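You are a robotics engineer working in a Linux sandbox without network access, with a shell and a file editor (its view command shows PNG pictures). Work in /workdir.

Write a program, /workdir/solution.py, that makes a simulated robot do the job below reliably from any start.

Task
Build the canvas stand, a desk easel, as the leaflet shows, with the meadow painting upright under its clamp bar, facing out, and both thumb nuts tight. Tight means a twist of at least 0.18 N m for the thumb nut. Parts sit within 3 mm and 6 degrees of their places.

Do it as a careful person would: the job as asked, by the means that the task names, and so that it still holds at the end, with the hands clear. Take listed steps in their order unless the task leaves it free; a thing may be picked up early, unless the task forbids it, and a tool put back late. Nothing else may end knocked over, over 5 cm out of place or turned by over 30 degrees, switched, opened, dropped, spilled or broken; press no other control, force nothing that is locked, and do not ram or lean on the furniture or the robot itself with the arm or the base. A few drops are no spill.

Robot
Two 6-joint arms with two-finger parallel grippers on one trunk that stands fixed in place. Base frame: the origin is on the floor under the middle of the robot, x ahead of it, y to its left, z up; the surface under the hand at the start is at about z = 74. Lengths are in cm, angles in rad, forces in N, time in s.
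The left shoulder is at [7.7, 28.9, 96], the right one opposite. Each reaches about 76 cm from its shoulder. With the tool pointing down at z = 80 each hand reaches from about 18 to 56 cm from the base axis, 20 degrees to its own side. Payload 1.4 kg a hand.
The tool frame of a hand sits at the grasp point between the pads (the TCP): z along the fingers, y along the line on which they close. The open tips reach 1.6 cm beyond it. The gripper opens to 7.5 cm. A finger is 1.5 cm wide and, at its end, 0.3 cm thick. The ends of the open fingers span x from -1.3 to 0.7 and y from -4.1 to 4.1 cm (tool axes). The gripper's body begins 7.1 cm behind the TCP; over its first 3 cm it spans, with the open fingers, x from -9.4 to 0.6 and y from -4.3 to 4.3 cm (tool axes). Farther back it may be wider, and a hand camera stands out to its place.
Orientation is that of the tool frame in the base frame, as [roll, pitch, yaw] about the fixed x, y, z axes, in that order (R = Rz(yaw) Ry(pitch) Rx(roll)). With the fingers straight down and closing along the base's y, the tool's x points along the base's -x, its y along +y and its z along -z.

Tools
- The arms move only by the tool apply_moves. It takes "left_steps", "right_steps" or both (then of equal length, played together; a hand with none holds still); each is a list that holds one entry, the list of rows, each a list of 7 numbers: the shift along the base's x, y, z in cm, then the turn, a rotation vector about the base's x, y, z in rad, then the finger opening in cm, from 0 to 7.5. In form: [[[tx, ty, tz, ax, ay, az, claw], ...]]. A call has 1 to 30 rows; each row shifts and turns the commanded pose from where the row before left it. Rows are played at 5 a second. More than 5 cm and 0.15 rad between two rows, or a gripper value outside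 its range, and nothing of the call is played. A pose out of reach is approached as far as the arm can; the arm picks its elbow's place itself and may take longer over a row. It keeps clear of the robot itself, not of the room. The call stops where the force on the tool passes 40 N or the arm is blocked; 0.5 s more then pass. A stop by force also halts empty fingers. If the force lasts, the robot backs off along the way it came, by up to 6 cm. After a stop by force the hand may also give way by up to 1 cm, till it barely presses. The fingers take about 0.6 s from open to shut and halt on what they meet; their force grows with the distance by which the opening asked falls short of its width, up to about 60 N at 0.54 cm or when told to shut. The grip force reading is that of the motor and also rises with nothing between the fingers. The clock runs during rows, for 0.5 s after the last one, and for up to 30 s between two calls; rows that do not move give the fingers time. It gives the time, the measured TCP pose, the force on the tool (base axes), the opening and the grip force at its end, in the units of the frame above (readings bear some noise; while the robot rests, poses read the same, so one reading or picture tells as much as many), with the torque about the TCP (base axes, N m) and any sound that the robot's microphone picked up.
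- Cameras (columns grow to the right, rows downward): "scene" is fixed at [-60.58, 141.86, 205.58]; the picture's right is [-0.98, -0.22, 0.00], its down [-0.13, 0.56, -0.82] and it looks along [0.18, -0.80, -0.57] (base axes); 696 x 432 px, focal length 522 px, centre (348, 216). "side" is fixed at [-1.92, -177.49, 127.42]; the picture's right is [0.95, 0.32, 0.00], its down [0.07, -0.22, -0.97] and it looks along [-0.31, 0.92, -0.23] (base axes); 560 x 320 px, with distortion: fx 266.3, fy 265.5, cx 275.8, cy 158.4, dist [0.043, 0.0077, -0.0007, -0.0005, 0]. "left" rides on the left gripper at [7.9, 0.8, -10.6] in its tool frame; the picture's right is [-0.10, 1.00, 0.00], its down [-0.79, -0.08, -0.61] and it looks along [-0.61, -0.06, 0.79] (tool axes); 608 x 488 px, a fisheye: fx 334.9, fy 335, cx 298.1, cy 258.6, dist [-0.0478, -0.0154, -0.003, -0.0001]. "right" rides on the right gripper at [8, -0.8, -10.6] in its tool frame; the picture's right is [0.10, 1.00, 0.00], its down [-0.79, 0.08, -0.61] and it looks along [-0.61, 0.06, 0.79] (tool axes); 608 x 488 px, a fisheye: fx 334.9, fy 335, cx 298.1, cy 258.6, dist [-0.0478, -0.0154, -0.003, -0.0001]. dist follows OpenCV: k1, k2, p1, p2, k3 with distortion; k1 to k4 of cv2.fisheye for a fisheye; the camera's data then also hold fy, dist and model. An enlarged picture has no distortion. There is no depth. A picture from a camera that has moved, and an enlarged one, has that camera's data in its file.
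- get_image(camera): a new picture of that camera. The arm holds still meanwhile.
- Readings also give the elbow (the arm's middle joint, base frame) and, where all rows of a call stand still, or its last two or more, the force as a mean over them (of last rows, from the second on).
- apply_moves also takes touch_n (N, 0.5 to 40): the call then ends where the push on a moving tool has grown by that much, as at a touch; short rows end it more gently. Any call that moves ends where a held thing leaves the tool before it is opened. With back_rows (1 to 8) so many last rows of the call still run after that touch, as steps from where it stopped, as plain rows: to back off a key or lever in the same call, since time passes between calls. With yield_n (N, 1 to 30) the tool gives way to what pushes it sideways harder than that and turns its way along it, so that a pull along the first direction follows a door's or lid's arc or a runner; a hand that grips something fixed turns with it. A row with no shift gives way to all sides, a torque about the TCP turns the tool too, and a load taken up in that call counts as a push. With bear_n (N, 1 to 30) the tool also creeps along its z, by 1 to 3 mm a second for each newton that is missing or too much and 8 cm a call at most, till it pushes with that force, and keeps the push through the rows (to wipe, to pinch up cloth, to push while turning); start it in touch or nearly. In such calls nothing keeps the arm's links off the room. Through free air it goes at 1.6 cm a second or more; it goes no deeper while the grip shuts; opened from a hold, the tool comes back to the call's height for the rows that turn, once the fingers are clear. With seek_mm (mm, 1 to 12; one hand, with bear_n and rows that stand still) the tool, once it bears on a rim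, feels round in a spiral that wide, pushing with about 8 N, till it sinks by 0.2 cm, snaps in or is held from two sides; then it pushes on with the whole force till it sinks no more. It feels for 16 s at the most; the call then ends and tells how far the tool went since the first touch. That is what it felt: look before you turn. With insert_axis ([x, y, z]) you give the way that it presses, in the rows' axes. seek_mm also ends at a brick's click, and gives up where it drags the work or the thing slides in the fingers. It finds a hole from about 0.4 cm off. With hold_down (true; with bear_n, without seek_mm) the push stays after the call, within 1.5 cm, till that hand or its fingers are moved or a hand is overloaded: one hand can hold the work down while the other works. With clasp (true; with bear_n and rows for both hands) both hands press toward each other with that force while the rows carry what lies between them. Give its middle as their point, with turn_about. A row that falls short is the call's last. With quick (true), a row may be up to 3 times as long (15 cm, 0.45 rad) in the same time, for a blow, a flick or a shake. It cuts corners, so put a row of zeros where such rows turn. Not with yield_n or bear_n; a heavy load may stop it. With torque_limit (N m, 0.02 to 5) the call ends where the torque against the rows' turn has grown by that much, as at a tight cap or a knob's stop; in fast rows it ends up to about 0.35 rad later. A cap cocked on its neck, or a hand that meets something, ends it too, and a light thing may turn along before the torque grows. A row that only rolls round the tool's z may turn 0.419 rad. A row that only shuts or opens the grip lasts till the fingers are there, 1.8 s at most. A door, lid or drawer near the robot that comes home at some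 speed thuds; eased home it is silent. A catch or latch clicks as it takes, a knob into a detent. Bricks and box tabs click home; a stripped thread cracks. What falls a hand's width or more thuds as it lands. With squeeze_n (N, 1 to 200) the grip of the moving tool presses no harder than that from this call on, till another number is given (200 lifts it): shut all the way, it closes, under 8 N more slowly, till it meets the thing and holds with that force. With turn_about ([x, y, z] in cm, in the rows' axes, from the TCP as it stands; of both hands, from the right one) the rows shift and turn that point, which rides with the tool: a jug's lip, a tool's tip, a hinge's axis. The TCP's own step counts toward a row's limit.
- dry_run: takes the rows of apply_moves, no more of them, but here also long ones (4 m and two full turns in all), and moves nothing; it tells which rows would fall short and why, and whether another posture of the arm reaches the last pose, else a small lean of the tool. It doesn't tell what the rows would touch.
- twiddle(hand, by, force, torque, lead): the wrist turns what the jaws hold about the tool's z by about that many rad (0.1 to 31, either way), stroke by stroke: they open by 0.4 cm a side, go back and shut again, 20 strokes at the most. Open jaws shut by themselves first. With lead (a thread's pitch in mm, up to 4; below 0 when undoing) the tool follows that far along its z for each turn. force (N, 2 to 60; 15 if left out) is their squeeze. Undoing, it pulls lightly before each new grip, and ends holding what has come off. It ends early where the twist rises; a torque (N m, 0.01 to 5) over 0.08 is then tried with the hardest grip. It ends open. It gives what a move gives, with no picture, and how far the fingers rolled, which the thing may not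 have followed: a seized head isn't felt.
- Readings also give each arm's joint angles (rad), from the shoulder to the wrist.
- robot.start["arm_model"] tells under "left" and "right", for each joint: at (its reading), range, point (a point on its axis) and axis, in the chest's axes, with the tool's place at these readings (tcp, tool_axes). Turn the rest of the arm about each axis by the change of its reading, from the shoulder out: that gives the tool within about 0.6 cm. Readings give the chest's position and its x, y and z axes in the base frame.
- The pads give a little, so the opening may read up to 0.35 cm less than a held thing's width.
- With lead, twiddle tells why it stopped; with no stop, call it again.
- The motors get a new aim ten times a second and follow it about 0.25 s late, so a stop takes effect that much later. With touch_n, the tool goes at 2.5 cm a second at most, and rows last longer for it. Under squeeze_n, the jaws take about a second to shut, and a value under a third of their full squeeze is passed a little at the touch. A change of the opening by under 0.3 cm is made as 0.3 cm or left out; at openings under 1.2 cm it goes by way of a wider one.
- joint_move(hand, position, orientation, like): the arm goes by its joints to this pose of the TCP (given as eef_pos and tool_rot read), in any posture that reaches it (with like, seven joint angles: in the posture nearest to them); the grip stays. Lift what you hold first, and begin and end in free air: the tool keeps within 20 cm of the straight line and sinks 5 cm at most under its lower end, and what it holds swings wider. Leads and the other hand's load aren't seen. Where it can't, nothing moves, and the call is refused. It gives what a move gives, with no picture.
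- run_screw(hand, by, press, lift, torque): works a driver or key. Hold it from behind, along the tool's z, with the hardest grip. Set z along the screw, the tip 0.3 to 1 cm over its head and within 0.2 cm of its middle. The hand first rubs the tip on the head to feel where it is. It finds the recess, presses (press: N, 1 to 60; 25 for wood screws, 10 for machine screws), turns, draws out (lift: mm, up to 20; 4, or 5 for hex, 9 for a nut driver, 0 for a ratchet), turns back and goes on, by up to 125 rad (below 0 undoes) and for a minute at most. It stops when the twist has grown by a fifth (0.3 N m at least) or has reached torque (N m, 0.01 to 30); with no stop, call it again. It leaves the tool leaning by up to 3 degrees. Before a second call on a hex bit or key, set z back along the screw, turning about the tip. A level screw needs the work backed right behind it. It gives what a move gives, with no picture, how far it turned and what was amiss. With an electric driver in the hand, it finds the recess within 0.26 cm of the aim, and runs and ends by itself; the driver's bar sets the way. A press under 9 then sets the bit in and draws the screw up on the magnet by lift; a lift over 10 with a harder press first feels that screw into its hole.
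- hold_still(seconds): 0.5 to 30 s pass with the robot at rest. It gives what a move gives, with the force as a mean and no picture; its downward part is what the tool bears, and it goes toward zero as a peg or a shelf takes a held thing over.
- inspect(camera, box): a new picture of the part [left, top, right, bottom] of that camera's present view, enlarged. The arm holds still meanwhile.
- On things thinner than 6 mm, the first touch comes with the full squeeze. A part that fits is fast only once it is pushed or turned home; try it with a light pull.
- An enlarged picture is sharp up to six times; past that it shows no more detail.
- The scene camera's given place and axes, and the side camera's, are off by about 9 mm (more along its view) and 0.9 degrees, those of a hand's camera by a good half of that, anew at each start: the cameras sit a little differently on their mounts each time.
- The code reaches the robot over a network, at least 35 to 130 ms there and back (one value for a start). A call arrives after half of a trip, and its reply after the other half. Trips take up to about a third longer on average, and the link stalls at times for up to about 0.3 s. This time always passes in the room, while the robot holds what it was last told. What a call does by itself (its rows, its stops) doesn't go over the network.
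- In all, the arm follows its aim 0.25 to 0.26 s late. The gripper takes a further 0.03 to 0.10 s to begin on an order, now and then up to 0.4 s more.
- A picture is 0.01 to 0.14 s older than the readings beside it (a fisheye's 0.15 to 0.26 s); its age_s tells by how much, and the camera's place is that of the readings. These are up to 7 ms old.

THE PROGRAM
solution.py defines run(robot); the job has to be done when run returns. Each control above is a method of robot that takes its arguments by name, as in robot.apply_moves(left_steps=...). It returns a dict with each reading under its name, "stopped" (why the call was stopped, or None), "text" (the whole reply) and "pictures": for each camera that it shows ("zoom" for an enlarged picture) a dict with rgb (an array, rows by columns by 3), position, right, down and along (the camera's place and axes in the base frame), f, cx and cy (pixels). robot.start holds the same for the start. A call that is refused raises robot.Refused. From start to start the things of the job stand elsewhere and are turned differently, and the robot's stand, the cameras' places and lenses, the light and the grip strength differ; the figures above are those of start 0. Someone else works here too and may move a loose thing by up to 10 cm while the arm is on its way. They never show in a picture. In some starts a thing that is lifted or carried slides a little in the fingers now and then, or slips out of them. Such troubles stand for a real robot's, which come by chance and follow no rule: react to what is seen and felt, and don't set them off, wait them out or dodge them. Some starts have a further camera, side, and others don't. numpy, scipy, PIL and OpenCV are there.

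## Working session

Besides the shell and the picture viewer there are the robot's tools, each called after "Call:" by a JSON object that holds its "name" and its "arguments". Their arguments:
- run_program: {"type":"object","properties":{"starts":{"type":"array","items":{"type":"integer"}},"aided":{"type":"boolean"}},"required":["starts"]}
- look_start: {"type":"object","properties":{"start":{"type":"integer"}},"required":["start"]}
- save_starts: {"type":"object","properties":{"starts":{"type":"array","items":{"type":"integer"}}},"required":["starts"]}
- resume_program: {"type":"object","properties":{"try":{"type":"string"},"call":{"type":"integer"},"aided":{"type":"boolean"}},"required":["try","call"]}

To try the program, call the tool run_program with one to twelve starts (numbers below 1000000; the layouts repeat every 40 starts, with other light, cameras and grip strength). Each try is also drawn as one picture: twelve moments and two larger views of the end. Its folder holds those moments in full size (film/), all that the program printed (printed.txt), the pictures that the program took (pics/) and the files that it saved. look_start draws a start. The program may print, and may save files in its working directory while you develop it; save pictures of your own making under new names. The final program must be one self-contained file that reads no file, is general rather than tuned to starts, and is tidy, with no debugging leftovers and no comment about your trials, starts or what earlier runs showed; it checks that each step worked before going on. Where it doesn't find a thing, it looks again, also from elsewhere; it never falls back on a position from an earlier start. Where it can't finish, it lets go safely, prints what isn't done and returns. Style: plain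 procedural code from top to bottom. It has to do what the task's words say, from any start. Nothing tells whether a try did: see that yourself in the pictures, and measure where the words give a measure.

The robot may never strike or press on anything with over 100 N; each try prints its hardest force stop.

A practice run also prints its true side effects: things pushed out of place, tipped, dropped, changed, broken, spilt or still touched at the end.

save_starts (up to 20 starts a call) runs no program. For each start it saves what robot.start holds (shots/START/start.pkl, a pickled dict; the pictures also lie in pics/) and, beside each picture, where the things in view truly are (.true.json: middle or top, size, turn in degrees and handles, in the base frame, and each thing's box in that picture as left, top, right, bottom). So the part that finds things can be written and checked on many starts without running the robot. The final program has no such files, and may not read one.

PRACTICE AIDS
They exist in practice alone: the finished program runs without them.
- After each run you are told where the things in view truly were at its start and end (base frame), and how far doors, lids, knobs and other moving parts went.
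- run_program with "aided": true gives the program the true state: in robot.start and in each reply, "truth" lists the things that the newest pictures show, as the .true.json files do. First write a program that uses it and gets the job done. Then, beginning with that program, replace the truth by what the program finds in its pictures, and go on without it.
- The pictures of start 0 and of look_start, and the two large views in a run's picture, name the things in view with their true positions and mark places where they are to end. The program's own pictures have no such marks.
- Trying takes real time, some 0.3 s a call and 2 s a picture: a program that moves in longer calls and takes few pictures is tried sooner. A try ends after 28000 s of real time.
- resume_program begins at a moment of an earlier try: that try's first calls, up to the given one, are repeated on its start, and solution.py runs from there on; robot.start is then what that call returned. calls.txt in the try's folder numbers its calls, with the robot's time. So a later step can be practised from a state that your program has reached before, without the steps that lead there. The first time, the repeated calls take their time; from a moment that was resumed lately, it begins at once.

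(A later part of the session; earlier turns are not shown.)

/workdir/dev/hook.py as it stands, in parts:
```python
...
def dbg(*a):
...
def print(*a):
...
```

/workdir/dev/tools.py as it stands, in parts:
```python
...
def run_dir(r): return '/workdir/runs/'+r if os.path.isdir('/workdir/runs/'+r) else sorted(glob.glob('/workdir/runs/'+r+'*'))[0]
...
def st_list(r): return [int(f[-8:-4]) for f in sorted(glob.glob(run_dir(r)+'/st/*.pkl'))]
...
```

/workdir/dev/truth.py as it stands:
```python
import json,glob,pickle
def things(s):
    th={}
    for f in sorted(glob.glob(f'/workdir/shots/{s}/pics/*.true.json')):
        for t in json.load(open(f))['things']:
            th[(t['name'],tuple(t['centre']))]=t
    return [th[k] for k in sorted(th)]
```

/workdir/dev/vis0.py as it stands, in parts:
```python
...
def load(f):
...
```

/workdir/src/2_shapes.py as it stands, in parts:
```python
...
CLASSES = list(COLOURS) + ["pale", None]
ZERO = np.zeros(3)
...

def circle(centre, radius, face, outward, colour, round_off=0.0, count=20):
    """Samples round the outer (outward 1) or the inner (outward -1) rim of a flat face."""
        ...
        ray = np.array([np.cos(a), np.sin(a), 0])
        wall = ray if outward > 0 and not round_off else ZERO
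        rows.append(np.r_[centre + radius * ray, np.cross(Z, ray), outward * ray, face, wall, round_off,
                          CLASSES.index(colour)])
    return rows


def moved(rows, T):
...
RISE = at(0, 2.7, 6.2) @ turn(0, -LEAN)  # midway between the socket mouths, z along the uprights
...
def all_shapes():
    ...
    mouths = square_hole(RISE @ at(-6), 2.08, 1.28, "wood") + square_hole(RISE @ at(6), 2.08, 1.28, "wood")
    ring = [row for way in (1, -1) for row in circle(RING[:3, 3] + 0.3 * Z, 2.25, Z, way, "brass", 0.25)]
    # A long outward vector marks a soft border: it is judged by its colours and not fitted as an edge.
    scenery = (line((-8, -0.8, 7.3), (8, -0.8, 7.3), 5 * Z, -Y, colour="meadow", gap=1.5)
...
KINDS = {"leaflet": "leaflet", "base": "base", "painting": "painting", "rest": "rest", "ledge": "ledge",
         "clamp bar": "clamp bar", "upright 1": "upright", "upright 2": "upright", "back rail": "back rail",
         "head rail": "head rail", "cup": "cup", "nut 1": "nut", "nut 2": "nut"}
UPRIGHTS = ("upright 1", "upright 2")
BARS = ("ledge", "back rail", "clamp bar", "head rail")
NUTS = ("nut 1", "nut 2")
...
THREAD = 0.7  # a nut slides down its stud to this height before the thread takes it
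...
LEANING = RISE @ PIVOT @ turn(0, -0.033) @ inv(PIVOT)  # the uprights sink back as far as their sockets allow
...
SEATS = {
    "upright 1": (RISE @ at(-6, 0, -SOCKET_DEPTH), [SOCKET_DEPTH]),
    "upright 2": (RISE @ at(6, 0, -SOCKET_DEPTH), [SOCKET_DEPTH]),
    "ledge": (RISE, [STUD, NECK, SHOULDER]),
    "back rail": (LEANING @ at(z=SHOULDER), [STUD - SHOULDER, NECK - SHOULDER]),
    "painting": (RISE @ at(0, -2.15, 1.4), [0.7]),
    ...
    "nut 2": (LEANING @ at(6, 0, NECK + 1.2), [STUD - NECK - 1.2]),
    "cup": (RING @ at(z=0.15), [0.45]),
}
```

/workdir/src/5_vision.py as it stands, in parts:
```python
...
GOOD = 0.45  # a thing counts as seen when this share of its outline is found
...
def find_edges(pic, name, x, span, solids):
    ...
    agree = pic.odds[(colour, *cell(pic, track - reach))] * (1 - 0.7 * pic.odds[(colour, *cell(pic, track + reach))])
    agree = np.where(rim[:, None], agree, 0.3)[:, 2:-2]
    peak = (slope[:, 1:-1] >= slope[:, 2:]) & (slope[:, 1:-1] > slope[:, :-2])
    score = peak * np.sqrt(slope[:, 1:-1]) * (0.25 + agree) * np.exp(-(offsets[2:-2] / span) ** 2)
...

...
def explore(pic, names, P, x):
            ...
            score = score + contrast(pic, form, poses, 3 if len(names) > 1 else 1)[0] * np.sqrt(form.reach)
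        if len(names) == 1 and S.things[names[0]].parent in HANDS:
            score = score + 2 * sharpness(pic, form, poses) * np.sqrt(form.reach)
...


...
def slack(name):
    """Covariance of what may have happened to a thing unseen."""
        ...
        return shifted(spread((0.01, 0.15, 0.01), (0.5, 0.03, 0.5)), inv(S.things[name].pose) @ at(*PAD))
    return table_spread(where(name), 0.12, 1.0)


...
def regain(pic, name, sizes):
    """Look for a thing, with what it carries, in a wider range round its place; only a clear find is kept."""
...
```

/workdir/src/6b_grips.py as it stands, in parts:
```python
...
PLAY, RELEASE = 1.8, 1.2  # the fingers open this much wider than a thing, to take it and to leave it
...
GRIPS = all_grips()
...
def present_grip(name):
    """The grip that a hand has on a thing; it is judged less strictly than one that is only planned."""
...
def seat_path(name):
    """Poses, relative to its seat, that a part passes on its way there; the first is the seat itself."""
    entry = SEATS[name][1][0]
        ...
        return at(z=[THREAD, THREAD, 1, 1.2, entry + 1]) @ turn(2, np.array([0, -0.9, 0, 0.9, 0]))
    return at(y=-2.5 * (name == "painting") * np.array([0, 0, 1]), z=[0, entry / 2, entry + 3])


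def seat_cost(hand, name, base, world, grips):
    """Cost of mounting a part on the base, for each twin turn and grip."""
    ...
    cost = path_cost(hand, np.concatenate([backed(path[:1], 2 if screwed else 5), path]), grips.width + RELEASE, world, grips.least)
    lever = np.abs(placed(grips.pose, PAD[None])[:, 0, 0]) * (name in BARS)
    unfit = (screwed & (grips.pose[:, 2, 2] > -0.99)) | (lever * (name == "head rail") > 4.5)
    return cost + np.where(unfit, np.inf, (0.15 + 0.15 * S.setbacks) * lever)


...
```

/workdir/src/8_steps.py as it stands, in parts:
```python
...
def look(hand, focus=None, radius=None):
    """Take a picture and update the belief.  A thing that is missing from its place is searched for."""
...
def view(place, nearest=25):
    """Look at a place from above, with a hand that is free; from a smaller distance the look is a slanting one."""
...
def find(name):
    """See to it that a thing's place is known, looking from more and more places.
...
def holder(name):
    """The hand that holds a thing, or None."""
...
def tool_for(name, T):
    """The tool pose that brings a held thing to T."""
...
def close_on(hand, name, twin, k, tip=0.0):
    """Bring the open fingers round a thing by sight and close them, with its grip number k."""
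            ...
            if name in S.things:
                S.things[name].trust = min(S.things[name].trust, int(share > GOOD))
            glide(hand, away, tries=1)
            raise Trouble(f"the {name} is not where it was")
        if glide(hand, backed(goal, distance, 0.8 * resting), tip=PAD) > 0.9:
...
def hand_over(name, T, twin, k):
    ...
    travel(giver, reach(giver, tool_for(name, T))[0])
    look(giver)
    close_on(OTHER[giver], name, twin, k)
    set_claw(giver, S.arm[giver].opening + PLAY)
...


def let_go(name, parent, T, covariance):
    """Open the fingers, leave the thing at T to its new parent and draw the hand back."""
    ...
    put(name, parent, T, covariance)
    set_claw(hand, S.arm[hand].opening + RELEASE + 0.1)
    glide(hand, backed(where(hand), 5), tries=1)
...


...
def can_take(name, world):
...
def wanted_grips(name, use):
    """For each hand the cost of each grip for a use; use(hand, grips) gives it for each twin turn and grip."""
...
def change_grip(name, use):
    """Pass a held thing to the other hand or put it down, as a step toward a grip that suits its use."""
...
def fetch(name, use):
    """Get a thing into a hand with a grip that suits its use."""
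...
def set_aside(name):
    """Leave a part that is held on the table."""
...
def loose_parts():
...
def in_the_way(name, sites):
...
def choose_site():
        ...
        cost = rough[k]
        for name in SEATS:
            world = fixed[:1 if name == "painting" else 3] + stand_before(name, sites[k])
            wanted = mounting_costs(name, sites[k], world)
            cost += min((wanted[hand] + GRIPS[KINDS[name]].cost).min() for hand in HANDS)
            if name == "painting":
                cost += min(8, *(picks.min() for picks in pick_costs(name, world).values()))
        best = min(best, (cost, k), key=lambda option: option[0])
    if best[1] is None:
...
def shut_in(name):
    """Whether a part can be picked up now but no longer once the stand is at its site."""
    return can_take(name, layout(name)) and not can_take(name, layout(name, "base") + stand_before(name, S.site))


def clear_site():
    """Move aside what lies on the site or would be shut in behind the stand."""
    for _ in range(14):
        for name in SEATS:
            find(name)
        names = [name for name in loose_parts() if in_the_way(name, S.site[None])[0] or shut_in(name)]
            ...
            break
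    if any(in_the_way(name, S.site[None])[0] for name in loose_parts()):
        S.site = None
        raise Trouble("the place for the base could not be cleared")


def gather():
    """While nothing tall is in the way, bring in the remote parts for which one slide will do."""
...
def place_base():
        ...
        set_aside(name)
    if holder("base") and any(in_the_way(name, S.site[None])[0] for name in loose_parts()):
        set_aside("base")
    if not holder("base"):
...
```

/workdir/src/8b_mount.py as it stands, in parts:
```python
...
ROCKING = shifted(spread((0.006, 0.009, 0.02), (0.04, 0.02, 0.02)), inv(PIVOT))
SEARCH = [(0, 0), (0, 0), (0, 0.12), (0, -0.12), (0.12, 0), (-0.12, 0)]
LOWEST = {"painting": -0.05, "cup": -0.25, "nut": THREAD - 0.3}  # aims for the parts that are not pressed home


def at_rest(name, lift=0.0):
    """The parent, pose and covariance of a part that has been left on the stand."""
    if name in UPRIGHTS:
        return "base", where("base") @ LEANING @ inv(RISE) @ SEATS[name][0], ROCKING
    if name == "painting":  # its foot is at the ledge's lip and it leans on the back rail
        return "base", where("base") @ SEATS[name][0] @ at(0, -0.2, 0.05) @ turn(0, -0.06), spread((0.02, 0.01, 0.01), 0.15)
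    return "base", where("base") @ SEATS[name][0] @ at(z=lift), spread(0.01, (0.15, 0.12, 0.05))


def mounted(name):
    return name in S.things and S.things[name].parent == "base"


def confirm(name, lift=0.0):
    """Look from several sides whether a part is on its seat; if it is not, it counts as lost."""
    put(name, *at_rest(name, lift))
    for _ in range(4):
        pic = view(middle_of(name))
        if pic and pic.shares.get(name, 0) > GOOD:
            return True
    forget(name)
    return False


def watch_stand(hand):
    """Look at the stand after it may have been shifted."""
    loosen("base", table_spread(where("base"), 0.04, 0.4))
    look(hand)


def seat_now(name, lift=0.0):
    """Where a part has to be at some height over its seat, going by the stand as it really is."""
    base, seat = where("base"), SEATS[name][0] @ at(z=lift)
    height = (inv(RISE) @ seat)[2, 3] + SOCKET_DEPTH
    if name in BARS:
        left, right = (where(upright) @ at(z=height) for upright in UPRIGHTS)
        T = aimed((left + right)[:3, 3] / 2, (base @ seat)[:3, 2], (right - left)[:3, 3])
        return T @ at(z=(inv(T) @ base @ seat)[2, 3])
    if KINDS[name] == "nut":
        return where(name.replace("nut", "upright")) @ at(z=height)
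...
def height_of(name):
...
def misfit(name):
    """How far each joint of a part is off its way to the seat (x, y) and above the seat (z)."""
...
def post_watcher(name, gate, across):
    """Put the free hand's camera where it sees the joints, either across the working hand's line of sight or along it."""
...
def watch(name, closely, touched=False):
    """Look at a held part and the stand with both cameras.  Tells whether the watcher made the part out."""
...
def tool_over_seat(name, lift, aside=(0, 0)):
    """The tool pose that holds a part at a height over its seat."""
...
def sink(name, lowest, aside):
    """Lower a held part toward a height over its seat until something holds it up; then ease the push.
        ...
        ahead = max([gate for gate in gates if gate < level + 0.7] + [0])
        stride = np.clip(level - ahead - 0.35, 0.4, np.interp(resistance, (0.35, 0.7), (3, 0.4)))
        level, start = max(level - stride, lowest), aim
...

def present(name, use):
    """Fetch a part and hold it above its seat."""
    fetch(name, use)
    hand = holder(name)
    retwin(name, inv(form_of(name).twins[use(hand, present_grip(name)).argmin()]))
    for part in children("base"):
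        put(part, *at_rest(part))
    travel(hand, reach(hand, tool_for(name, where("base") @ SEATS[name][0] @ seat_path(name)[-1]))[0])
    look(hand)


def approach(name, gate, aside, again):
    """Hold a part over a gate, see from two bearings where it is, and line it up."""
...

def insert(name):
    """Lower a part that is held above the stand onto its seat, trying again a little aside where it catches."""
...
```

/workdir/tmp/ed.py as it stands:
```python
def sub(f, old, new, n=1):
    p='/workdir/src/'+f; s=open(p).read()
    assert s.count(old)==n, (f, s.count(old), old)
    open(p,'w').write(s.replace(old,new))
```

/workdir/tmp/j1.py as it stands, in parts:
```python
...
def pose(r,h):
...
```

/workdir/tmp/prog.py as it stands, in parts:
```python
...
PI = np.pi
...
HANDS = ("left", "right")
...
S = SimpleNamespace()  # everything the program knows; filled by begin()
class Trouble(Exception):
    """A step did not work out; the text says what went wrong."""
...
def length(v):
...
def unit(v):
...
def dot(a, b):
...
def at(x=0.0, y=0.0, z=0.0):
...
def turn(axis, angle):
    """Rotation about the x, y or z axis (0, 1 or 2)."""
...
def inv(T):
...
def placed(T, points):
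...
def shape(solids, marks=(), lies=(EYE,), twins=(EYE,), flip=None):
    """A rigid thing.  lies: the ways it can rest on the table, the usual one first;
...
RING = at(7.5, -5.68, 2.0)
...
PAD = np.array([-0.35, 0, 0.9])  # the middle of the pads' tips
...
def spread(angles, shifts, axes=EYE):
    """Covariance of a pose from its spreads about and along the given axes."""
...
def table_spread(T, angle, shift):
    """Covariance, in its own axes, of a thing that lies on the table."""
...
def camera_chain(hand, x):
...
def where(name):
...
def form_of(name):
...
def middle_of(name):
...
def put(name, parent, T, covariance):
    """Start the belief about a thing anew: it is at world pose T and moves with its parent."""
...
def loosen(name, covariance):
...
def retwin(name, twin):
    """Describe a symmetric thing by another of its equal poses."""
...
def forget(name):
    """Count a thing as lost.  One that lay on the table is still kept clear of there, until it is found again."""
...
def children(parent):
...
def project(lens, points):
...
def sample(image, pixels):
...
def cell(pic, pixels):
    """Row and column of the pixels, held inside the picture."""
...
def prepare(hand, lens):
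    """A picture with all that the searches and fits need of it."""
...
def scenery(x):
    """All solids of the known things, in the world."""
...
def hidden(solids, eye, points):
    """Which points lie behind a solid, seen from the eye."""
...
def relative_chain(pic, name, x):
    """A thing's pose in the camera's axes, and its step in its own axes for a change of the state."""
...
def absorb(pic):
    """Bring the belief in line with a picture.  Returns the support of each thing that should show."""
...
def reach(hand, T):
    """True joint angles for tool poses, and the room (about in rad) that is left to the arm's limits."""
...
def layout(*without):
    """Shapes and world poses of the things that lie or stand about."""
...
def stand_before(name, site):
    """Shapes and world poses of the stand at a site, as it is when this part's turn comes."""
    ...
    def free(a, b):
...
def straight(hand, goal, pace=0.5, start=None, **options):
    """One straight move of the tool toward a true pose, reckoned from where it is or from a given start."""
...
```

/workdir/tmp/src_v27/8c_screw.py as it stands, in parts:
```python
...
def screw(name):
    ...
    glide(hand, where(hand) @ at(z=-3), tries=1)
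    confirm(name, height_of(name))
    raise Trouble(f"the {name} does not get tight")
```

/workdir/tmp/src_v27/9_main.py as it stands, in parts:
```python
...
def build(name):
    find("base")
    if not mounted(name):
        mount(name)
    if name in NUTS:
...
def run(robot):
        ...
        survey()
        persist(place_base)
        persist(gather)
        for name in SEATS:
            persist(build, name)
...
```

```bash
cd /workdir; python3 tmp/z1.py 032_start2 cup 7 794 802 827 842 868 873
```

```text
(no output)
```

View /workdir/tmp/b.png

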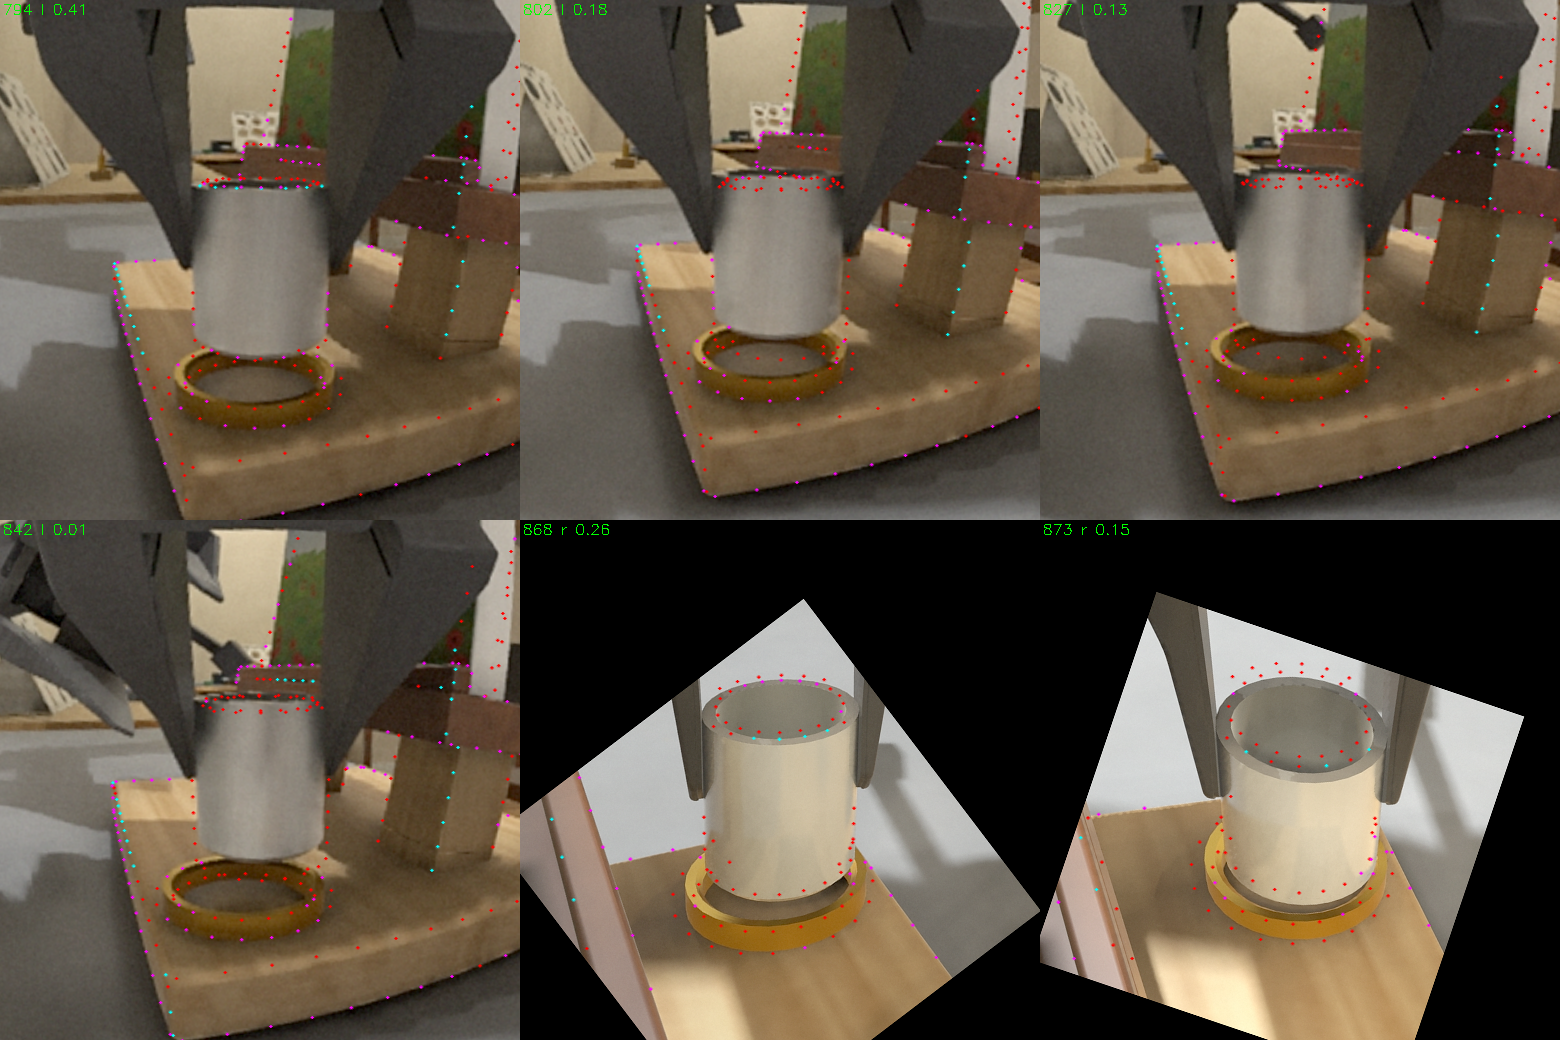

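```bash
cd /workdir; cat > tmp/r1.py <<'E'
import sys,pickle; sys.path.insert(0,'dev')
from tools import *
rs,hs=np.arange(1.7,2.75,0.05),np.arange(-0.1,1.1,0.05); acc=np.zeros((2,len(hs),len(rs))); cnt=0
a=np.arange(48)*PI/24
for r in ('032_start1','032_start10','032_start15','032_start25','032_start9','032_start17'):
  for n in st_list(r)[10::2]:
    h,lens,st,_,_=pickle.load(open(f'{run_dir(r)}/st/{n:04d}.pkl','rb')); vars(S).update(st)
    if 'base' not in S.things or S.things['base'].parent!='table': continue
    T=relative_chain(SimpleNamespace(hand=h),'base',S.x)[0]@RING; u=project(lens,T[:3,3])
    if T[2,3]<5 or lens['f']/length(T[:3,3])<13 or not (40<u[0]<lens['rgb'].shape[1]-40 and 40<u[1]<lens['rgb'].shape[0]-40): continue
    pic=prepare(h,lens); sh=absorb(pic)
    if sh.get('base',0)<0.6: continue
    cam=camera_chain(h,S.x)[0]; W=where('base')@RING; T=inv(cam)@W
    ring=np.stack([np.cos(a),np.sin(a),0*a],-1); p0=placed(W,2.2*ring+0.7*Z)
    vis=~hidden(scenery(S.x),cam[:3,3],p0)&(pic.cover[cell(pic,project(lens,placed(inv(cam),p0)))]>length(placed(inv(cam),p0)))
    if vis.mean()<0.7: continue
    near=dot(ring,inv(T)[:3,3])>0
    P=rs[None,:,None,None]*ring+hs[:,None,None,None]*Z; q=project(lens,placed(T,P.reshape(-1,3))).reshape(len(hs),len(rs),48,2)
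    tg=unit(np.roll(q,-1,2)-np.roll(q,1,2)); nr=tg[...,::-1]*(1,-1)*0.7*pic.zoom
    f=lambda z:sample(pic.image,z.reshape(len(hs),-1,2)).reshape(len(hs),len(rs),48,3)
    A,B=f(q+nr),f(q-nr); g=length(A-B)/(A[...,0]+B[...,0]+30); g=np.sqrt(g)
    acc[0]+=(g*(vis&near)).sum(-1)/24; acc[1]+=(g*(vis&~near)).sum(-1)/24; cnt+=1
print(cnt)
for A in (acc[0],acc[1],acc.sum(0)):
    print('     '+' '.join(f'{x:4.2f}' for x in rs))
    for hh,row in list(zip(hs,A/cnt))[::2]: print(f'{hh:4.1f} '+' '.join(f'{100*x:4.0f}' for x in row))
E
timeout 550 python3 tmp/r1.py
```

```text
29
     1.70 1.75 1.80 1.85 1.90 1.95 2.00 2.05 2.10 2.15 2.20 2.25 2.30 2.35 2.40 2.45 2.50 2.55 2.60 2.65 2.70
-0.1   21   21   21   22   22   23   24   25   25   25   24   23   20   18   16   16   15   15   15   15   15
 0.0   20   20   21   21   21   21   22   23   24   26   27   27   25   23   20   18   16   15   15   15   16
 0.1   19   19   20   20   20   20   20   21   21   22   24   25   25   25   24   22   20   19   17   16   16
 0.2   19   19   19   19   20   20   20   20   20   21   22   22   22   22   22   22   21   21   20   19   18
 0.3   22   21   20   19   19   19   19   19   19   20   21   22   22   21   20   20   20   19   19   19   19
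 0.4   26   25   24   23   21   20   19   18   18   19   20   20   21   20   20   19   19   19   18   18   18
 0.5   26   27   27   27   27   25   23   21   19   19   19   19   19   19   18   18   18   18   18   18   17
 0.6   20   23   25   27   28   29   28   26   24   23   22   21   20   19   17   16   16   17   17   17   17
 0.7   15   17   19   21   24   27   29   29   28   26   25   25   24   23   21   18   16   15   15   16   16
 0.8   14   15   16   17   18   20   22   24   26   26   27   26   25   25   24   22   21   19   17   16   15
 0.9   14   15   15   16   17   18   19   19   20   21   23   24   24   24   24   23   22   21   20   19   18
 1.0   15   16   16   16   17   17   18   18   18   18   19   19   20   21   21   21   21   21   21   20   20
 1.1   16   16   16   17   17   17   17   17   17   17   17   17   18   18   18   18   18   18   19   19   19
     1.70 1.75 1.80 1.85 1.90 1.95 2.00 2.05 2.10 2.15 2.20 2.25 2.30 2.35 2.40 2.45 2.50 2.55 2.60 2.65 2.70
-0.1   13   14   16   17   18   19   19   19   19   19   19   18   18   18   17   16   16   16   16   16   16
 0.0   17   19   20   20   20   20   19   19   18   17   17   17   17   17   16   16   17   17   17   18   18
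 0.1   21   21   21   20   19   18   17   17   16   16   17   17   17   17   18   18   19   19   19   19   19
 0.2   21   20   19   18   17   17   17   17   17   17   18   18   19   20   20   20   20   20   19   19   19
 0.3   18   18   17   17   17   18   18   19   19   20   20   21   21   21   21   21   20   20   19   19   19
 0.4   17   17   18   19   20   21   21   22   22   21   21   21   21   22   21   21   20   20   20   19   19
 0.5   19   20   21   22   22   22   22   21   21   21   21   21   22   22   22   22   21   20   19   18   17
 0.6   22   22   22   21   20   21   21   21   22   22   22   23   24   23   23   21   20   18   17   16   15
 0.7   21   20   20   21   22   22   23   23   24   23   24   24   23   22   20   18   16   15   14   13   12
 0.8   21   22   22   23   23   23   23   23   23   23   22   20   18   16   15   13   13   12   11   11   10
 0.9   21   21   21   21   21   21   21   21   20   18   17   15   14   13   12   11   11   10   10   10    9
 1.0   20   20   19   19   19   19   18   17   16   15   13   12   11   11   10   10    9    9    9    9    8
 1.1   17   17   17   17   16   16   15   14   13   12   11   10   10    9    9    9    9    9    8    8    8
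     1.70 1.75 1.80 1.85 1.90 1.95 2.00 2.05 2.10 2.15 2.20 2.25 2.30 2.35 2.40 2.45 2.50 2.55 2.60 2.65 2.70
-0.1   34   36   37   39   41   42   43   44   45   44   43   41   38   35   33   32   31   31   31   31   31
 0.0   37   39   41   41   41   41   41   42   42   43   44   44   42   40   36   34   33   32   33   33   33
 0.1   40   41   41   40   39   38   38   38   38   39   40   41   42   42   41   41   39   38   36   35   34
 0.2   40   39   38   37   37   36   36   37   37   39   40   41   41   42   42   42   41   40   39   38   37
 0.3   41   38   37   36   36   37   37   38   38   40   41   42   43   42   41   41   40   39   39   38   38
 0.4   43   43   42   41   41   40   40   40   40   40   41   41   42   42   41   40   39   39   38   38   37
 0.5   45   47   49   49   49   47   45   42   40   40   40   41   41   41   40   40   39   38   37   36   35
 0.6   42   45   47   49   49   50   50   47   45   45   45   45   44   42   40   38   36   35   34   33   32
 0.7   37   37   39   42   46   49   51   52   51   50   49   49   47   45   41   36   32   30   29   29   28
 0.8   35   36   38   39   41   43   45   47   49   49   48   46   44   41   38   36   33   31   29   27   26
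 0.9   36   36   37   37   38   39   40   40   40   40   39   39   38   37   36   34   33   31   30   29   27
 1.0   35   35   35   36   36   36   36   35   34   33   32   32   31   31   31   31   31   30   29   29   28
 1.1   33   33   33   33   33   33   32   31   30   29   28   28   27   27   27   27   27   27   27   27   27
```

```bash
cd /workdir; cp -r src src_032; python3 - <<'E'
import sys; sys.path.insert(0,'tmp')
from ed import sub
sub('2_shapes.py','''    ring = [row for way in (1, -1) for row in circle(RING[:3, 3] + 0.3 * Z, 2.25, Z, way, "brass", 0.25)]
''','''    ring = moved(circle(0.7 * Z, 2.25, Z, 1, "brass") + circle(ZERO, 2.25, -Z, 1, "brass") + circle(0.7 * Z, 2.02, Z, -1, "brass", 10), RING)
''')
sub('2_shapes.py','def circle(centre, radius, face, outward, colour, round_off=0.0, count=20):','def circle(centre, radius, face, outward, colour, count=20):')
sub('2_shapes.py','''        wall = ray if outward > 0 and not round_off else ZERO
        rows.append(np.r_[centre + radius * ray, np.cross(Z, ray), outward * ray, face, wall, round_off,
                          CLASSES.index(colour)])
''','''        wall = ray if outward > 0 else ZERO
        rows.append(np.r_[centre + radius * ray, np.cross(Z, ray), outward * ray, face, wall, 0, CLASSES.index(colour)])
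''')
sub('2_shapes.py','"cup": (RING @ at(z=0.15), [0.45]),','"cup": (RING @ at(z=0.15), [0.55]),')
sub('5_vision.py','''    agree = np.where(rim[:, None], agree, 0.3)[:, 2:-2]
''','''    mirroring = name == "cup" and S.things[name].parent != "table"  # over the base it takes on the wood's colour
    agree = np.where(rim[:, None] & (not mirroring), agree, 0.3)[:, 2:-2]
''')
sub('5_vision.py','if len(names) == 1 and S.things[names[0]].parent in HANDS:','if len(names) == 1 and (S.things[names[0]].parent != "table" or names[0] == "painting"):')
sub('5_vision.py','''    return table_spread(where(name), 0.12, 1.0)
''','''    return spread(0.04, 0.25) if S.things[name].parent == "base" else table_spread(where(name), 0.12, 1.0)
''')
sub('8_steps.py','''                S.things[name].trust = min(S.things[name].trust, int(share > GOOD))
''','''                S.things[name].trust = min(S.things[name].trust, int(share > GOOD))
                loosen(name, slack(name) / 4)
''')
sub('8_steps.py','''    look(giver)
    close_on''','''    if S.setbacks % 2 == 0:  # seen end on, a bar may mislead the giver
        look(giver)
    close_on''')
sub('8_steps.py','set_claw(hand, S.arm[hand].opening + RELEASE + 0.1)','set_claw(hand, S.arm[hand].hold + RELEASE + 0.1)')
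sub('8_steps.py','''    """Whether a part can be picked up now but no longer once the stand is at its site."""
    return can_take(name, layout(name)) and not can_take(name, layout(name, "base") + stand_before(name, S.site))
''','''    """Whether a part can be picked up now but no longer when its turn has come."""
    gone = list(SEATS)[:list(SEATS).index(name) + 1]
    return can_take(name, layout(name)) and not can_take(name, layout("base", *gone) + stand_before(name, S.site))
''')
sub('8_steps.py','''        for name in SEATS:
            find(name)
        names = [name for name in loose_parts() if in_the_way(name, S.site[None])[0] or shut_in(name)]
        if not names:
            return
        for name in names:
            picks''','''        for name in SEATS:
            set_aside(name)
            find(name)
        for name in [name for name in loose_parts() if in_the_way(name, S.site[None])[0] or shut_in(name)]:
            picks''')
sub('8_steps.py','''        else:
            break
    if any(in_the_way(name, S.site[None])[0] for name in loose_parts()):
        S.site = None
        raise Trouble("the place for the base could not be cleared")
''','''        else:
            return


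def site_is_taken():
    return any(in_the_way(name, S.site[None])[0] for name in loose_parts())
''')
sub('8_steps.py','''    if holder("base") and any(in_the_way(name, S.site[None])[0] for name in loose_parts()):
''','''    if holder("base") and site_is_taken():
''')
sub('8_steps.py','''        clear_site()
    fetch("base"''','''        clear_site()
        if site_is_taken():
            S.site = None
            raise Trouble("the place for the base could not be cleared")
    fetch("base"''')
sub('9_main.py','''        persist(place_base)
        persist(gather)
''','''        for step in (place_base, gather, clear_site):
            persist(step)
''')
sub('9_main.py','''    if not mounted(name):
        mount(name)''','''    if not (on_stand(name) and confirm(name)):
        mount(name)''')
sub('8c_screw.py','''    confirm(name, height_of(name))
''','')
sub('6b_grips.py','return at(y=-2.5 * (name == "painting") * np.array([0, 0, 1]), z=[0, entry / 2, entry + 3])','return at(y=(name == "painting") * np.array([0.8, 0, -2.5]), z=[0, entry / 2, entry + 3])')
sub('6b_grips.py','the first is the seat itself."""','it is let go at the first."""')
sub('6b_grips.py','''    lever = np.abs(placed(grips.pose, PAD[None])[:, 0, 0]) * (name in BARS)
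    unfit = (screwed & (grips.pose[:, 2, 2] > -0.99)) | (lever * (name == "head rail") > 4.5)
''','''    aside, _, up = placed(grips.pose, PAD[None])[:, 0].T
    lever = np.abs(aside) * (name in BARS) + 0.3 * up * (name in UPRIGHTS)
    unfit = grips.pose[:, 2, 2] > -0.99 if screwed else up < 10 if name == "painting" else (name == "head rail") & (lever > 4.5)
''')

sub('8b_mount.py','''def at_rest(name, lift=0.0):
    """The parent, pose and covariance of a part that has been left on the stand."""
    if name in UPRIGHTS:
        return "base", where("base") @ LEANING @ inv(RISE) @ SEATS[name][0], ROCKING
    if name == "painting":  # its foot is at the ledge's lip and it leans on the back rail
        return "base", where("base") @ SEATS[name][0] @ at(0, -0.2, 0.05) @ turn(0, -0.06), spread((0.02, 0.01, 0.01), 0.15)
    return "base", where("base") @ SEATS[name][0] @ at(z=lift), spread(0.01, (0.15, 0.12, 0.05))


def mounted(name):
    return name in S.things and S.things[name].parent == "base"


def confirm(name, lift=0.0):
    """Look from several sides whether a part is on its seat; if it is not, it counts as lost."""
    put(name, *at_rest(name, lift))
    for _ in range(4):
        pic = view(middle_of(name))
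        if pic and pic.shares.get(name, 0) > GOOD:
            return True
    forget(name)
    return False
''','''def at_rest(name, lift=0.0):
    """The parent, pose and covariance of a part that has been left on the stand."""
    seat = SEATS[name][0] @ at(z=lift)
    if name in UPRIGHTS:
        return "base", where("base") @ LEANING @ inv(RISE) @ seat, ROCKING
    if name == "painting":  # its foot is at the ledge's lip and it leans on the back rail
        return "base", where("base") @ seat @ at(0, -0.27, 0.06) @ turn(0, -0.07), spread((0.02, 0.01, 0.01), 0.15)
    return "base", where("base") @ seat, spread(0.01, (0.15, 0.12, 0.05))


def on_stand(name):
    return name in S.things and S.things[name].parent == "base"


def is_home(name):
    """Whether a part that has been left on the stand is where it belongs."""
    off, grace = misfit(name), 0.02 * S.setbacks
    if name == "painting":  # its top has to be clear of where the clamp bar's lip comes down
        top = placed(inv(seat_now(name)) @ where(name), np.array([[-7.8, 0, 13], [7.8, 0, 13]]))
        return abs(off[0, 0]) < 0.17 + grace and off[:, 2].max() < 0.4 and top[:, 1].min() > 0.3 - 3 * grace
    tilt = length(np.cross(where(name)[:3, 2], seat_now(name)[:3, 2]))
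    return off[:, 2].max() < (1.3 if name in NUTS else 0.25 + grace) and (name != "cup" or tilt < 0.07)


def confirm(name):
    """Look from several sides whether a part on the stand is home; one that is not made out there counts as lost."""
    loosen(name, slack(name) / 2)
    sightings = 0
    for _ in range(7):
        pic = view(middle_of(name), 20)
        if not on_stand(name):
            return False
        sightings += bool(pic and (pic.shares.get(name, 0) > GOOD + 0.1 or regain(pic, name, {name: 1})))
        if sightings == 3:
            break
    if not sightings:
        forget(name)
    return sightings > 0 and is_home(name)
''')
sub('8b_mount.py','np.interp(resistance, (0.35, 0.7), (3, 0.4)))','np.interp(resistance, (0.35, 0.7), (1 if name in UPRIGHTS else 3, 0.4)))')
sub('8b_mount.py','''    """Fetch a part and hold it above its seat."""
    fetch(name, use)
    hand = holder(name)
    retwin(name, inv(form_of(name).twins[use(hand, present_grip(name)).argmin()]))
    for part in children("base"):
        put(part, *at_rest(part))
    travel(hand, reach(hand, tool_for(name, where("base") @ SEATS[name][0] @ seat_path(name)[-1]))[0])
    look(hand)
''','''    """Fetch a part and hold it above its seat, or take hold of it again if it is on the stand but not home."""
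    astray = on_stand(name)
    (retake if astray else fetch)(name, use)
    hand = holder(name)
    for part in children("base"):
        put(part, *at_rest(part))
    if not astray:
        retwin(name, inv(form_of(name).twins[use(hand, present_grip(name)).argmin()]))
        travel(hand, reach(hand, tool_for(name, where("base") @ SEATS[name][0] @ seat_path(name)[-1]))[0])
    look(hand)
''')
sub('8b_mount.py','''def present(name, use):''','''def retake(name, use):
    """Close the fingers on a part that is on the stand, with a grip that suits its use."""
    grips, wanted = GRIPS[KINDS[name]], wanted_grips(name, use)
    _, hand, k = min((cost, hand, k) for hand in HANDS for k, cost in enumerate(wanted[hand] + grips.cost))
    twin = use(hand, grips)[:, k].argmin()
    close_on(hand, name, twin, k)
    retwin(name, inv(form_of(name).twins[twin]))


def present(name, use):''')
s=open('src/8b_mount.py').read()
s=s[:s.index('def insert(name):')]+'''def gate_ahead(name):
    """The height of the closer fit that a held part has to be lined up with next; 0 if there is none."""
    off, gates = misfit(name), SEATS[name][1]
    if off[:, 2].max() > gates[0] or length(off[:, :2]).max() > 0.8 or name in UNGUIDED:
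        return gates[0]
    return max([gate for gate in gates if abs(gate - off[:, 2].max()) < 0.5] + [0])


def insert(name):
    """Lower a held part toward its seat, trying again a little aside where it catches.
    Tells whether it got there or wedged on the last stretch, where letting go will free it."""
    hand, gate, tried = holder(name), gate_ahead(name), []
    while len(tried) < 14 and tried.count(gate) < len(SEARCH):
        aside = SEARCH[tried.count(gate)] if gate else (0, 0)
        if gate:
            approach(name, gate, aside, bool(tried))
        else:
            post_watcher(name, height_of(name), across=True) if not tried else None
            glide(hand, tool_over_seat(name, height_of(name) + 0.2), 0.2, tries=1)
        tried.append(gate)
        sink(name, LOWEST.get(KINDS[name], -0.5), aside)
        watch(name, name in ("head rail", "cup"), True)
        off, grace = misfit(name), 0.03 * tried.count(gate)
        dbg('   after sink',off.ravel())
        if off[:, 2].max() < (0.95 if name in NUTS else 0.24 + grace) and abs(off[0, 0]) < (0.1 + grace if name == "painting" else 0.6):
            return True
        if off[:, 2].max() < min(SEATS[name][1][-1] - 1.2, 2.5):
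            return False
        gate = gate_ahead(name)
    raise Trouble(f"the {name} does not go onto its place")


def draw_off(name):
    """Take a held part back up the way it came; tells whether it came free."""
    hand, entry = holder(name), SEATS[name][1][0]
    with suppress(Trouble):
        glide(hand, at(*max(entry + 2 - misfit(name)[:, 2].min(), 0) * seat_now(name)[:3, 2]) @ where(hand), 0.3, tries=1)
        watch(name, False, True)
    return holder(name) and misfit(name)[:, 2].min() > entry + 0.5


def lean_back(name):
    """Push the painting's top back with loose fingers, so that it lies flat on the back rail, its foot at the lip."""
    hand = holder(name)
    set_claw(hand, S.arm[hand].hold + 0.5)
    for beyond in (0.65, 0):
        straight(hand, tool_for(name, at_rest(name)[1] @ at(y=beyond)), 0.15)


def mount(name):
    """Put a part on its seat and see that it stays there."""
    def use(hand, grips):
        return seat_cost(hand, name, where("base"), layout(name), grips)

    present(name, use)
    try:
        seated = insert(name)
    except Trouble:
        if holder(name):
            S.shunned[holder(name)].append(reach(holder(name), tool_over_seat(name, 0))[0])
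        if holder(name) and draw_off(name):
            change_grip(name, use)
            raise
        seated = False
    if holder(name):
        left = 0 if seated else height_of(name) / 2  # it may or may not slide the rest of its way
        if name == "painting":
            lean_back(name)
        parent, T, covariance = at_rest(name, THREAD if name in NUTS else left)
        seated &= let_go(name, parent, T, covariance + spread(0, (0, 0, left))).shares.get(name, 0) > GOOD
    else:
        back_out()
        put(name, *at_rest(name, THREAD * (name in NUTS)))
    if (name in UNGUIDED or not seated) and not confirm(name):
        raise Trouble(f"the {name} is not on its place")
'''
s=s.replace('''            post_watcher(name, height_of(name), across=True) if not tried else None
''','''            if not tried:
                post_watcher(name, height_of(name), across=True)
''').replace('''LOWEST = {''','''UNGUIDED = ("painting", "cup")
LOWEST = {''')
open('src/8b_mount.py','w').write(s)
E
grep -n "mounted\|confirm\|circle(" src/*.py dev/*.py | grep -v "cv2.circle" | cut -c1-140; bash dev/build.sh; cat dev/simall.sh; sed -n 1,200p dev/sim.py | head -70
```

```text
src/2_shapes.py:29:def circle(centre, radius, face, outward, colour, count=20):
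src/2_shapes.py:55:    rows = circle(high * Z, radius, Z, 1, colour) + circle(low * Z, radius, -Z, 1, colour)
src/2_shapes.py:116:            marks += circle(np.array([x, 0, z]), hole[0] / 2, face, -1, colour, count=10)
src/2_shapes.py:147:    ring = moved(circle(0.7 * Z, 2.25, Z, 1, "brass") + circle(ZERO, 2.25, -Z, 1, "brass") + circle(0.7 * Z, 2.02, Z, -1
src/2_shapes.py:166:                     circle(1.4 * Z, 0.33, Z, -1, None, count=8) + circle(ZERO, 0.33, -Z, -1, None, count=8),
src/2_shapes.py:168:        "cup": shape([drum(0, 4.2, 1.85, "pale")], circle(4.2 * Z, 1.52, Z, -1, "pale"), lies=ROLLS[:3], twins=SPINS),
src/8b_mount.py:33:def confirm(name):
src/8b_mount.py:265:    if (name in UNGUIDED or not seated) and not confirm(name):
src/9_main.py:43:    if not (on_stand(name) and confirm(name)):
dev/trace.py:2:for _n in ('choose_site','fetch','find','view','post_watcher','next_move','let_go','confirm','tighten'): traced(_n)
dev/vis0.py:50:    def circle(s,cx,cy,z,r,n=24,T=np.eye(4),up=1,out=0):
dev/vis0.py:74:        m.circle(D['rx'],D['ry'],D['rz'],D['ro'],out=1); m.circle(D['rx'],D['ry'],D['rz'],D['ri'])
dev/vis0.py:77:        m.tube(0,0,D['ut'],D['us'],D['ur']); m.circle(0,0,D['us'],D['ur'],8,out=1)
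dev/vis0.py:89:        for sg in (-1,1): m.circle(sg*D['hx'],0,1.2,D['hr'],12)
dev/vis0.py:91:        m.circle(0,0,1.4,1.3,out=1); m.circle(0,0,1.4,D['nr'],10); m.circle(0,0,D['nh'],1.3,up=-1,out=1); m.tube(0,0,D['nh'],
dev/vis0.py:93:        m.circle(0,0,4.2,1.85,out=1); m.circle(0,0,4.2,D['ci']); m.circle(0,0,0,1.85,up=-1,out=1); m.tube(0,0,0,4.2,1.85,6)
export OMP_NUM_THREADS=1 OPENBLAS_NUM_THREADS=1; cd /workdir
L=${@:-$(seq 0 39)}
echo $L | tr ' ' '\n' | xargs -P 2 -n 2 python3 dev/simplan.py > tmp/s0.txt 2>&1; sort -n tmp/s0.txt | sed 's/upright/up/g; s/backrail/back/g; s/headrail/head/g; s/clampbar/clamp/g; s/painting/pt/g'sed: can't read dev/sim.py: No such file or directory
```

```bash
cd /workdir; sed -n 1,52p src/8b_mount.py; sed -n '/^def retake/,$p' src/8b_mount.py | head -150; python3 -c "import sys; sys.path.insert(0,'tmp'); import prog; print('ok')"
```

```text
# ------------------------------------------------------------------------------------ putting it together

ROCKING = shifted(spread((0.006, 0.009, 0.02), (0.04, 0.02, 0.02)), inv(PIVOT))
SEARCH = [(0, 0), (0, 0), (0, 0.12), (0, -0.12), (0.12, 0), (-0.12, 0)]
UNGUIDED = ("painting", "cup")
LOWEST = {"painting": -0.05, "cup": -0.25, "nut": THREAD - 0.3}  # aims for the parts that are not pressed home


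def at_rest(name, lift=0.0):
    """The parent, pose and covariance of a part that has been left on the stand."""
    seat = SEATS[name][0] @ at(z=lift)
    if name in UPRIGHTS:
        return "base", where("base") @ LEANING @ inv(RISE) @ seat, ROCKING
    if name == "painting":  # its foot is at the ledge's lip and it leans on the back rail
        return "base", where("base") @ seat @ at(0, -0.27, 0.06) @ turn(0, -0.07), spread((0.02, 0.01, 0.01), 0.15)
    return "base", where("base") @ seat, spread(0.01, (0.15, 0.12, 0.05))


def on_stand(name):
    return name in S.things and S.things[name].parent == "base"


def is_home(name):
    """Whether a part that has been left on the stand is where it belongs."""
    off, grace = misfit(name), 0.02 * S.setbacks
    if name == "painting":  # its top has to be clear of where the clamp bar's lip comes down
        top = placed(inv(seat_now(name)) @ where(name), np.array([[-7.8, 0, 13], [7.8, 0, 13]]))
        return abs(off[0, 0]) < 0.17 + grace and off[:, 2].max() < 0.4 and top[:, 1].min() > 0.3 - 3 * grace
    tilt = length(np.cross(where(name)[:3, 2], seat_now(name)[:3, 2]))
    return off[:, 2].max() < (1.3 if name in NUTS else 0.25 + grace) and (name != "cup" or tilt < 0.07)


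def confirm(name):
    """Look from several sides whether a part on the stand is home; one that is not made out there counts as lost."""
    loosen(name, slack(name) / 2)
    sightings = 0
    for _ in range(7):
        pic = view(middle_of(name), 20)
        if not on_stand(name):
            return False
        sightings += bool(pic and (pic.shares.get(name, 0) > GOOD + 0.1 or regain(pic, name, {name: 1})))
        if sightings == 3:
            break
    if not sightings:
        forget(name)
    return sightings > 0 and is_home(name)


def watch_stand(hand):
    """Look at the stand after it may have been shifted."""
    loosen("base", table_spread(where("base"), 0.04, 0.4))
    look(hand)
def retake(name, use):
    """Close the fingers on a part that is on the stand, with a grip that suits its use."""
    grips, wanted = GRIPS[KINDS[name]], wanted_grips(name, use)
    _, hand, k = min((cost, hand, k) for hand in HANDS for k, cost in enumerate(wanted[hand] + grips.cost))
    twin = use(hand, grips)[:, k].argmin()
    close_on(hand, name, twin, k)
    retwin(name, inv(form_of(name).twins[twin]))


def present(name, use):
    """Fetch a part and hold it above its seat, or take hold of it again if it is on the stand but not home."""
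    astray = on_stand(name)
    (retake if astray else fetch)(name, use)
    hand = holder(name)
    for part in children("base"):
        put(part, *at_rest(part))
    if not astray:
        retwin(name, inv(form_of(name).twins[use(hand, present_grip(name)).argmin()]))
        travel(hand, reach(hand, tool_for(name, where("base") @ SEATS[name][0] @ seat_path(name)[-1]))[0])
    look(hand)


def approach(name, gate, aside, again):
    """Hold a part over a gate, see from two bearings where it is, and line it up."""
    hand, tight = holder(name), name in ("head rail", *NUTS)
    post_watcher(name, gate, across=False)
    look(OTHER[hand])
    if glide(hand, tool_over_seat(name, gate + 1.1, aside), 0.3, tries=1) > 1.5:
        raise Trouble(f"the {name} cannot be held over its place")
    watch(name, tight or again, again)
    for _ in range(3):
        post_watcher(name, gate, across=True)
        if watch(name, tight or again):
            break
    line_up(name, gate, aside, 0.08 if tight else 0.14)


def gate_ahead(name):
    """The height of the closer fit that a held part has to be lined up with next; 0 if there is none."""
    off, gates = misfit(name), SEATS[name][1]
    if off[:, 2].max() > gates[0] or length(off[:, :2]).max() > 0.8 or name in UNGUIDED:
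        return gates[0]
    return max([gate for gate in gates if abs(gate - off[:, 2].max()) < 0.5] + [0])


def insert(name):
    """Lower a held part toward its seat, trying again a little aside where it catches.
    Tells whether it got there or wedged on the last stretch, where letting go will free it."""
    hand, gate, tried = holder(name), gate_ahead(name), []
    while len(tried) < 14 and tried.count(gate) < len(SEARCH):
        aside = SEARCH[tried.count(gate)] if gate else (0, 0)
        if gate:
            approach(name, gate, aside, bool(tried))
        else:
            if not tried:
                post_watcher(name, height_of(name), across=True)
            glide(hand, tool_over_seat(name, height_of(name) + 0.2), 0.2, tries=1)
        tried.append(gate)
        sink(name, LOWEST.get(KINDS[name], -0.5), aside)
        watch(name, name in ("head rail", "cup"), True)
        off, grace = misfit(name), 0.03 * tried.count(gate)
        dbg('   after sink',off.ravel())
        if off[:, 2].max() < (0.95 if name in NUTS else 0.24 + grace) and abs(off[0, 0]) < (0.1 + grace if name == "painting" else 0.6):
            return True
        if off[:, 2].max() < min(SEATS[name][1][-1] - 1.2, 2.5):
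            return False
        gate = gate_ahead(name)
    raise Trouble(f"the {name} does not go onto its place")


def draw_off(name):
    """Take a held part back up the way it came; tells whether it came free."""
    hand, entry = holder(name), SEATS[name][1][0]
    with suppress(Trouble):
        glide(hand, at(*max(entry + 2 - misfit(name)[:, 2].min(), 0) * seat_now(name)[:3, 2]) @ where(hand), 0.3, tries=1)
        watch(name, False, True)
    return holder(name) and misfit(name)[:, 2].min() > entry + 0.5


def lean_back(name):
    """Push the painting's top back with loose fingers, so that it lies flat on the back rail, its foot at the lip."""
    hand = holder(name)
    set_claw(hand, S.arm[hand].hold + 0.5)
    for beyond in (0.65, 0):
        straight(hand, tool_for(name, at_rest(name)[1] @ at(y=beyond)), 0.15)


def mount(name):
    """Put a part on its seat and see that it stays there."""
    def use(hand, grips):
        return seat_cost(hand, name, where("base"), layout(name), grips)

    present(name, use)
    try:
        seated = insert(name)
    except Trouble:
        if holder(name):
            S.shunned[holder(name)].append(reach(holder(name), tool_over_seat(name, 0))[0])
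        if holder(name) and draw_off(name):
            change_grip(name, use)
            raise
        seated = False
    if holder(name):
        left = 0 if seated else height_of(name) / 2  # it may or may not slide the rest of its way
        if name == "painting":
            lean_back(name)
        parent, T, covariance = at_rest(name, THREAD if name in NUTS else left)
        seated &= let_go(name, parent, T, covariance + spread(0, (0, 0, left))).shares.get(name, 0) > GOOD
    else:
        back_out()
        put(name, *at_rest(name, THREAD * (name in NUTS)))
    if (name in UNGUIDED or not seated) and not confirm(name):
        raise Trouble(f"the {name} is not on its place")
ok
```

```bash
cd /workdir; cat dev/simplan.py; cat dev/build.sh
```

```text
# plan-only simulation with true poses
import sys; sys.path.insert(0,'/workdir/dev')
from tools import *
LOG=[]
def setup(s):
    begin(load_start(s)); tp=truth_poses(s)
    for n,T in tp.items(): put(n,'table',T,np.zeros((6,6)))
    pts=np.vstack([placed(T,form_of(n).skin) for n,T in tp.items()])
    lo=np.minimum(pts.min(0)-1.5,38); hi=pts.max(0)+1.5
    S.grey_votes=((S.floor[:,0]>lo[0])&(S.floor[:,0]<max(hi[0],lo[0]+55))&(S.floor[:,1]>min(lo[1],-57))&(S.floor[:,1]<max(hi[1],57)))*1.0
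    return lo[0]
def grab(hand,name,k):
    g=GRIPS[KINDS[name]]; put(name,hand,where(hand)@inv(g.pose[k]),np.zeros((6,6))); S.arm[hand].opening=g.width[k]
def take(hand,name,way,k):
    grab(hand,name,k); LOG.append(f'{hand[0].upper()}:{name}'+(f'~{way}' if name=='painting' and way else ''))
def put_down(name,spot):
    put(name,'table',spot,np.zeros((6,6))); LOG[-1]+='>'
def hand_over(name,T,twin,k):
    grab(OTHER[holder(name)],name,k); LOG[-1]+='^'
def find(name):
    if name not in S.things: raise Trouble('unknown')
def drag(name,*plan):
    put(name,'table',between(EYE,plan[2],min(1,13.5/length(plan[2][:3,3])))@where(name),np.zeros((6,6))); LOG.append(f'{plan[0][0].upper()}:{name}:drag{plan[2][:2,3].round()}t{np.degrees(np.arccos(-plan[1][2,2])):.0f}>')
G.take,G.put_down,G.find,G.hand_over,G.drag=take,put_down,find,hand_over,drag
def sim(s):
    LOG.clear(); t=time.time(); edge=setup(s); bad=[]
    G.back_out=lambda:None; G.print=lambda t:LOG.append(t+'>')
    try: G.persist(G.place_base)
    except Trouble as e:
        bad.append(f'base: {e}')
        if S.site is None: print(s,bad); return
        put('base','table',S.site,np.zeros((6,6)))
    G.gather()
    for n in SEATS:
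        try: G.fetch(n,lambda h,g: seat_cost(h,n,where('base'),layout(n),g))
        except Trouble as e: bad.append(f'{e} {middle_of(n)[:2]}')
        put(n,'base',where('base')@SEATS[n][0],np.zeros((6,6)))
    print(s,f'edge {edge:.0f} site',S.site[:2,3],round(np.degrees(np.arctan2(S.site[1,0],S.site[0,0]))),' '.join(l.replace(' ','') for l in LOG if l[-1] in '>^' or '~' in l),f'{time.time()-t:.0f}s',bad,flush=True)
if __name__=='__main__':
    for s in sys.argv[1:]: sim(int(s))
#!/bin/bash
# build.sh [extra.py] [RUN CALL]
cd /workdir && cat $(LC_ALL=C ls src/[0-9]*.py) > tmp/prog.py && cat tmp/prog.py dev/hook.py dev/trace.py > solution.py
[ -n "$1" ] && [ "$1" != "-" ] && cat "$1" >> solution.py
[ -n "$2" ] && echo "RESUME=('$(basename $(ls -d runs/$2*))',$3)" >> solution.py
python3 -m py_compile solution.py
```

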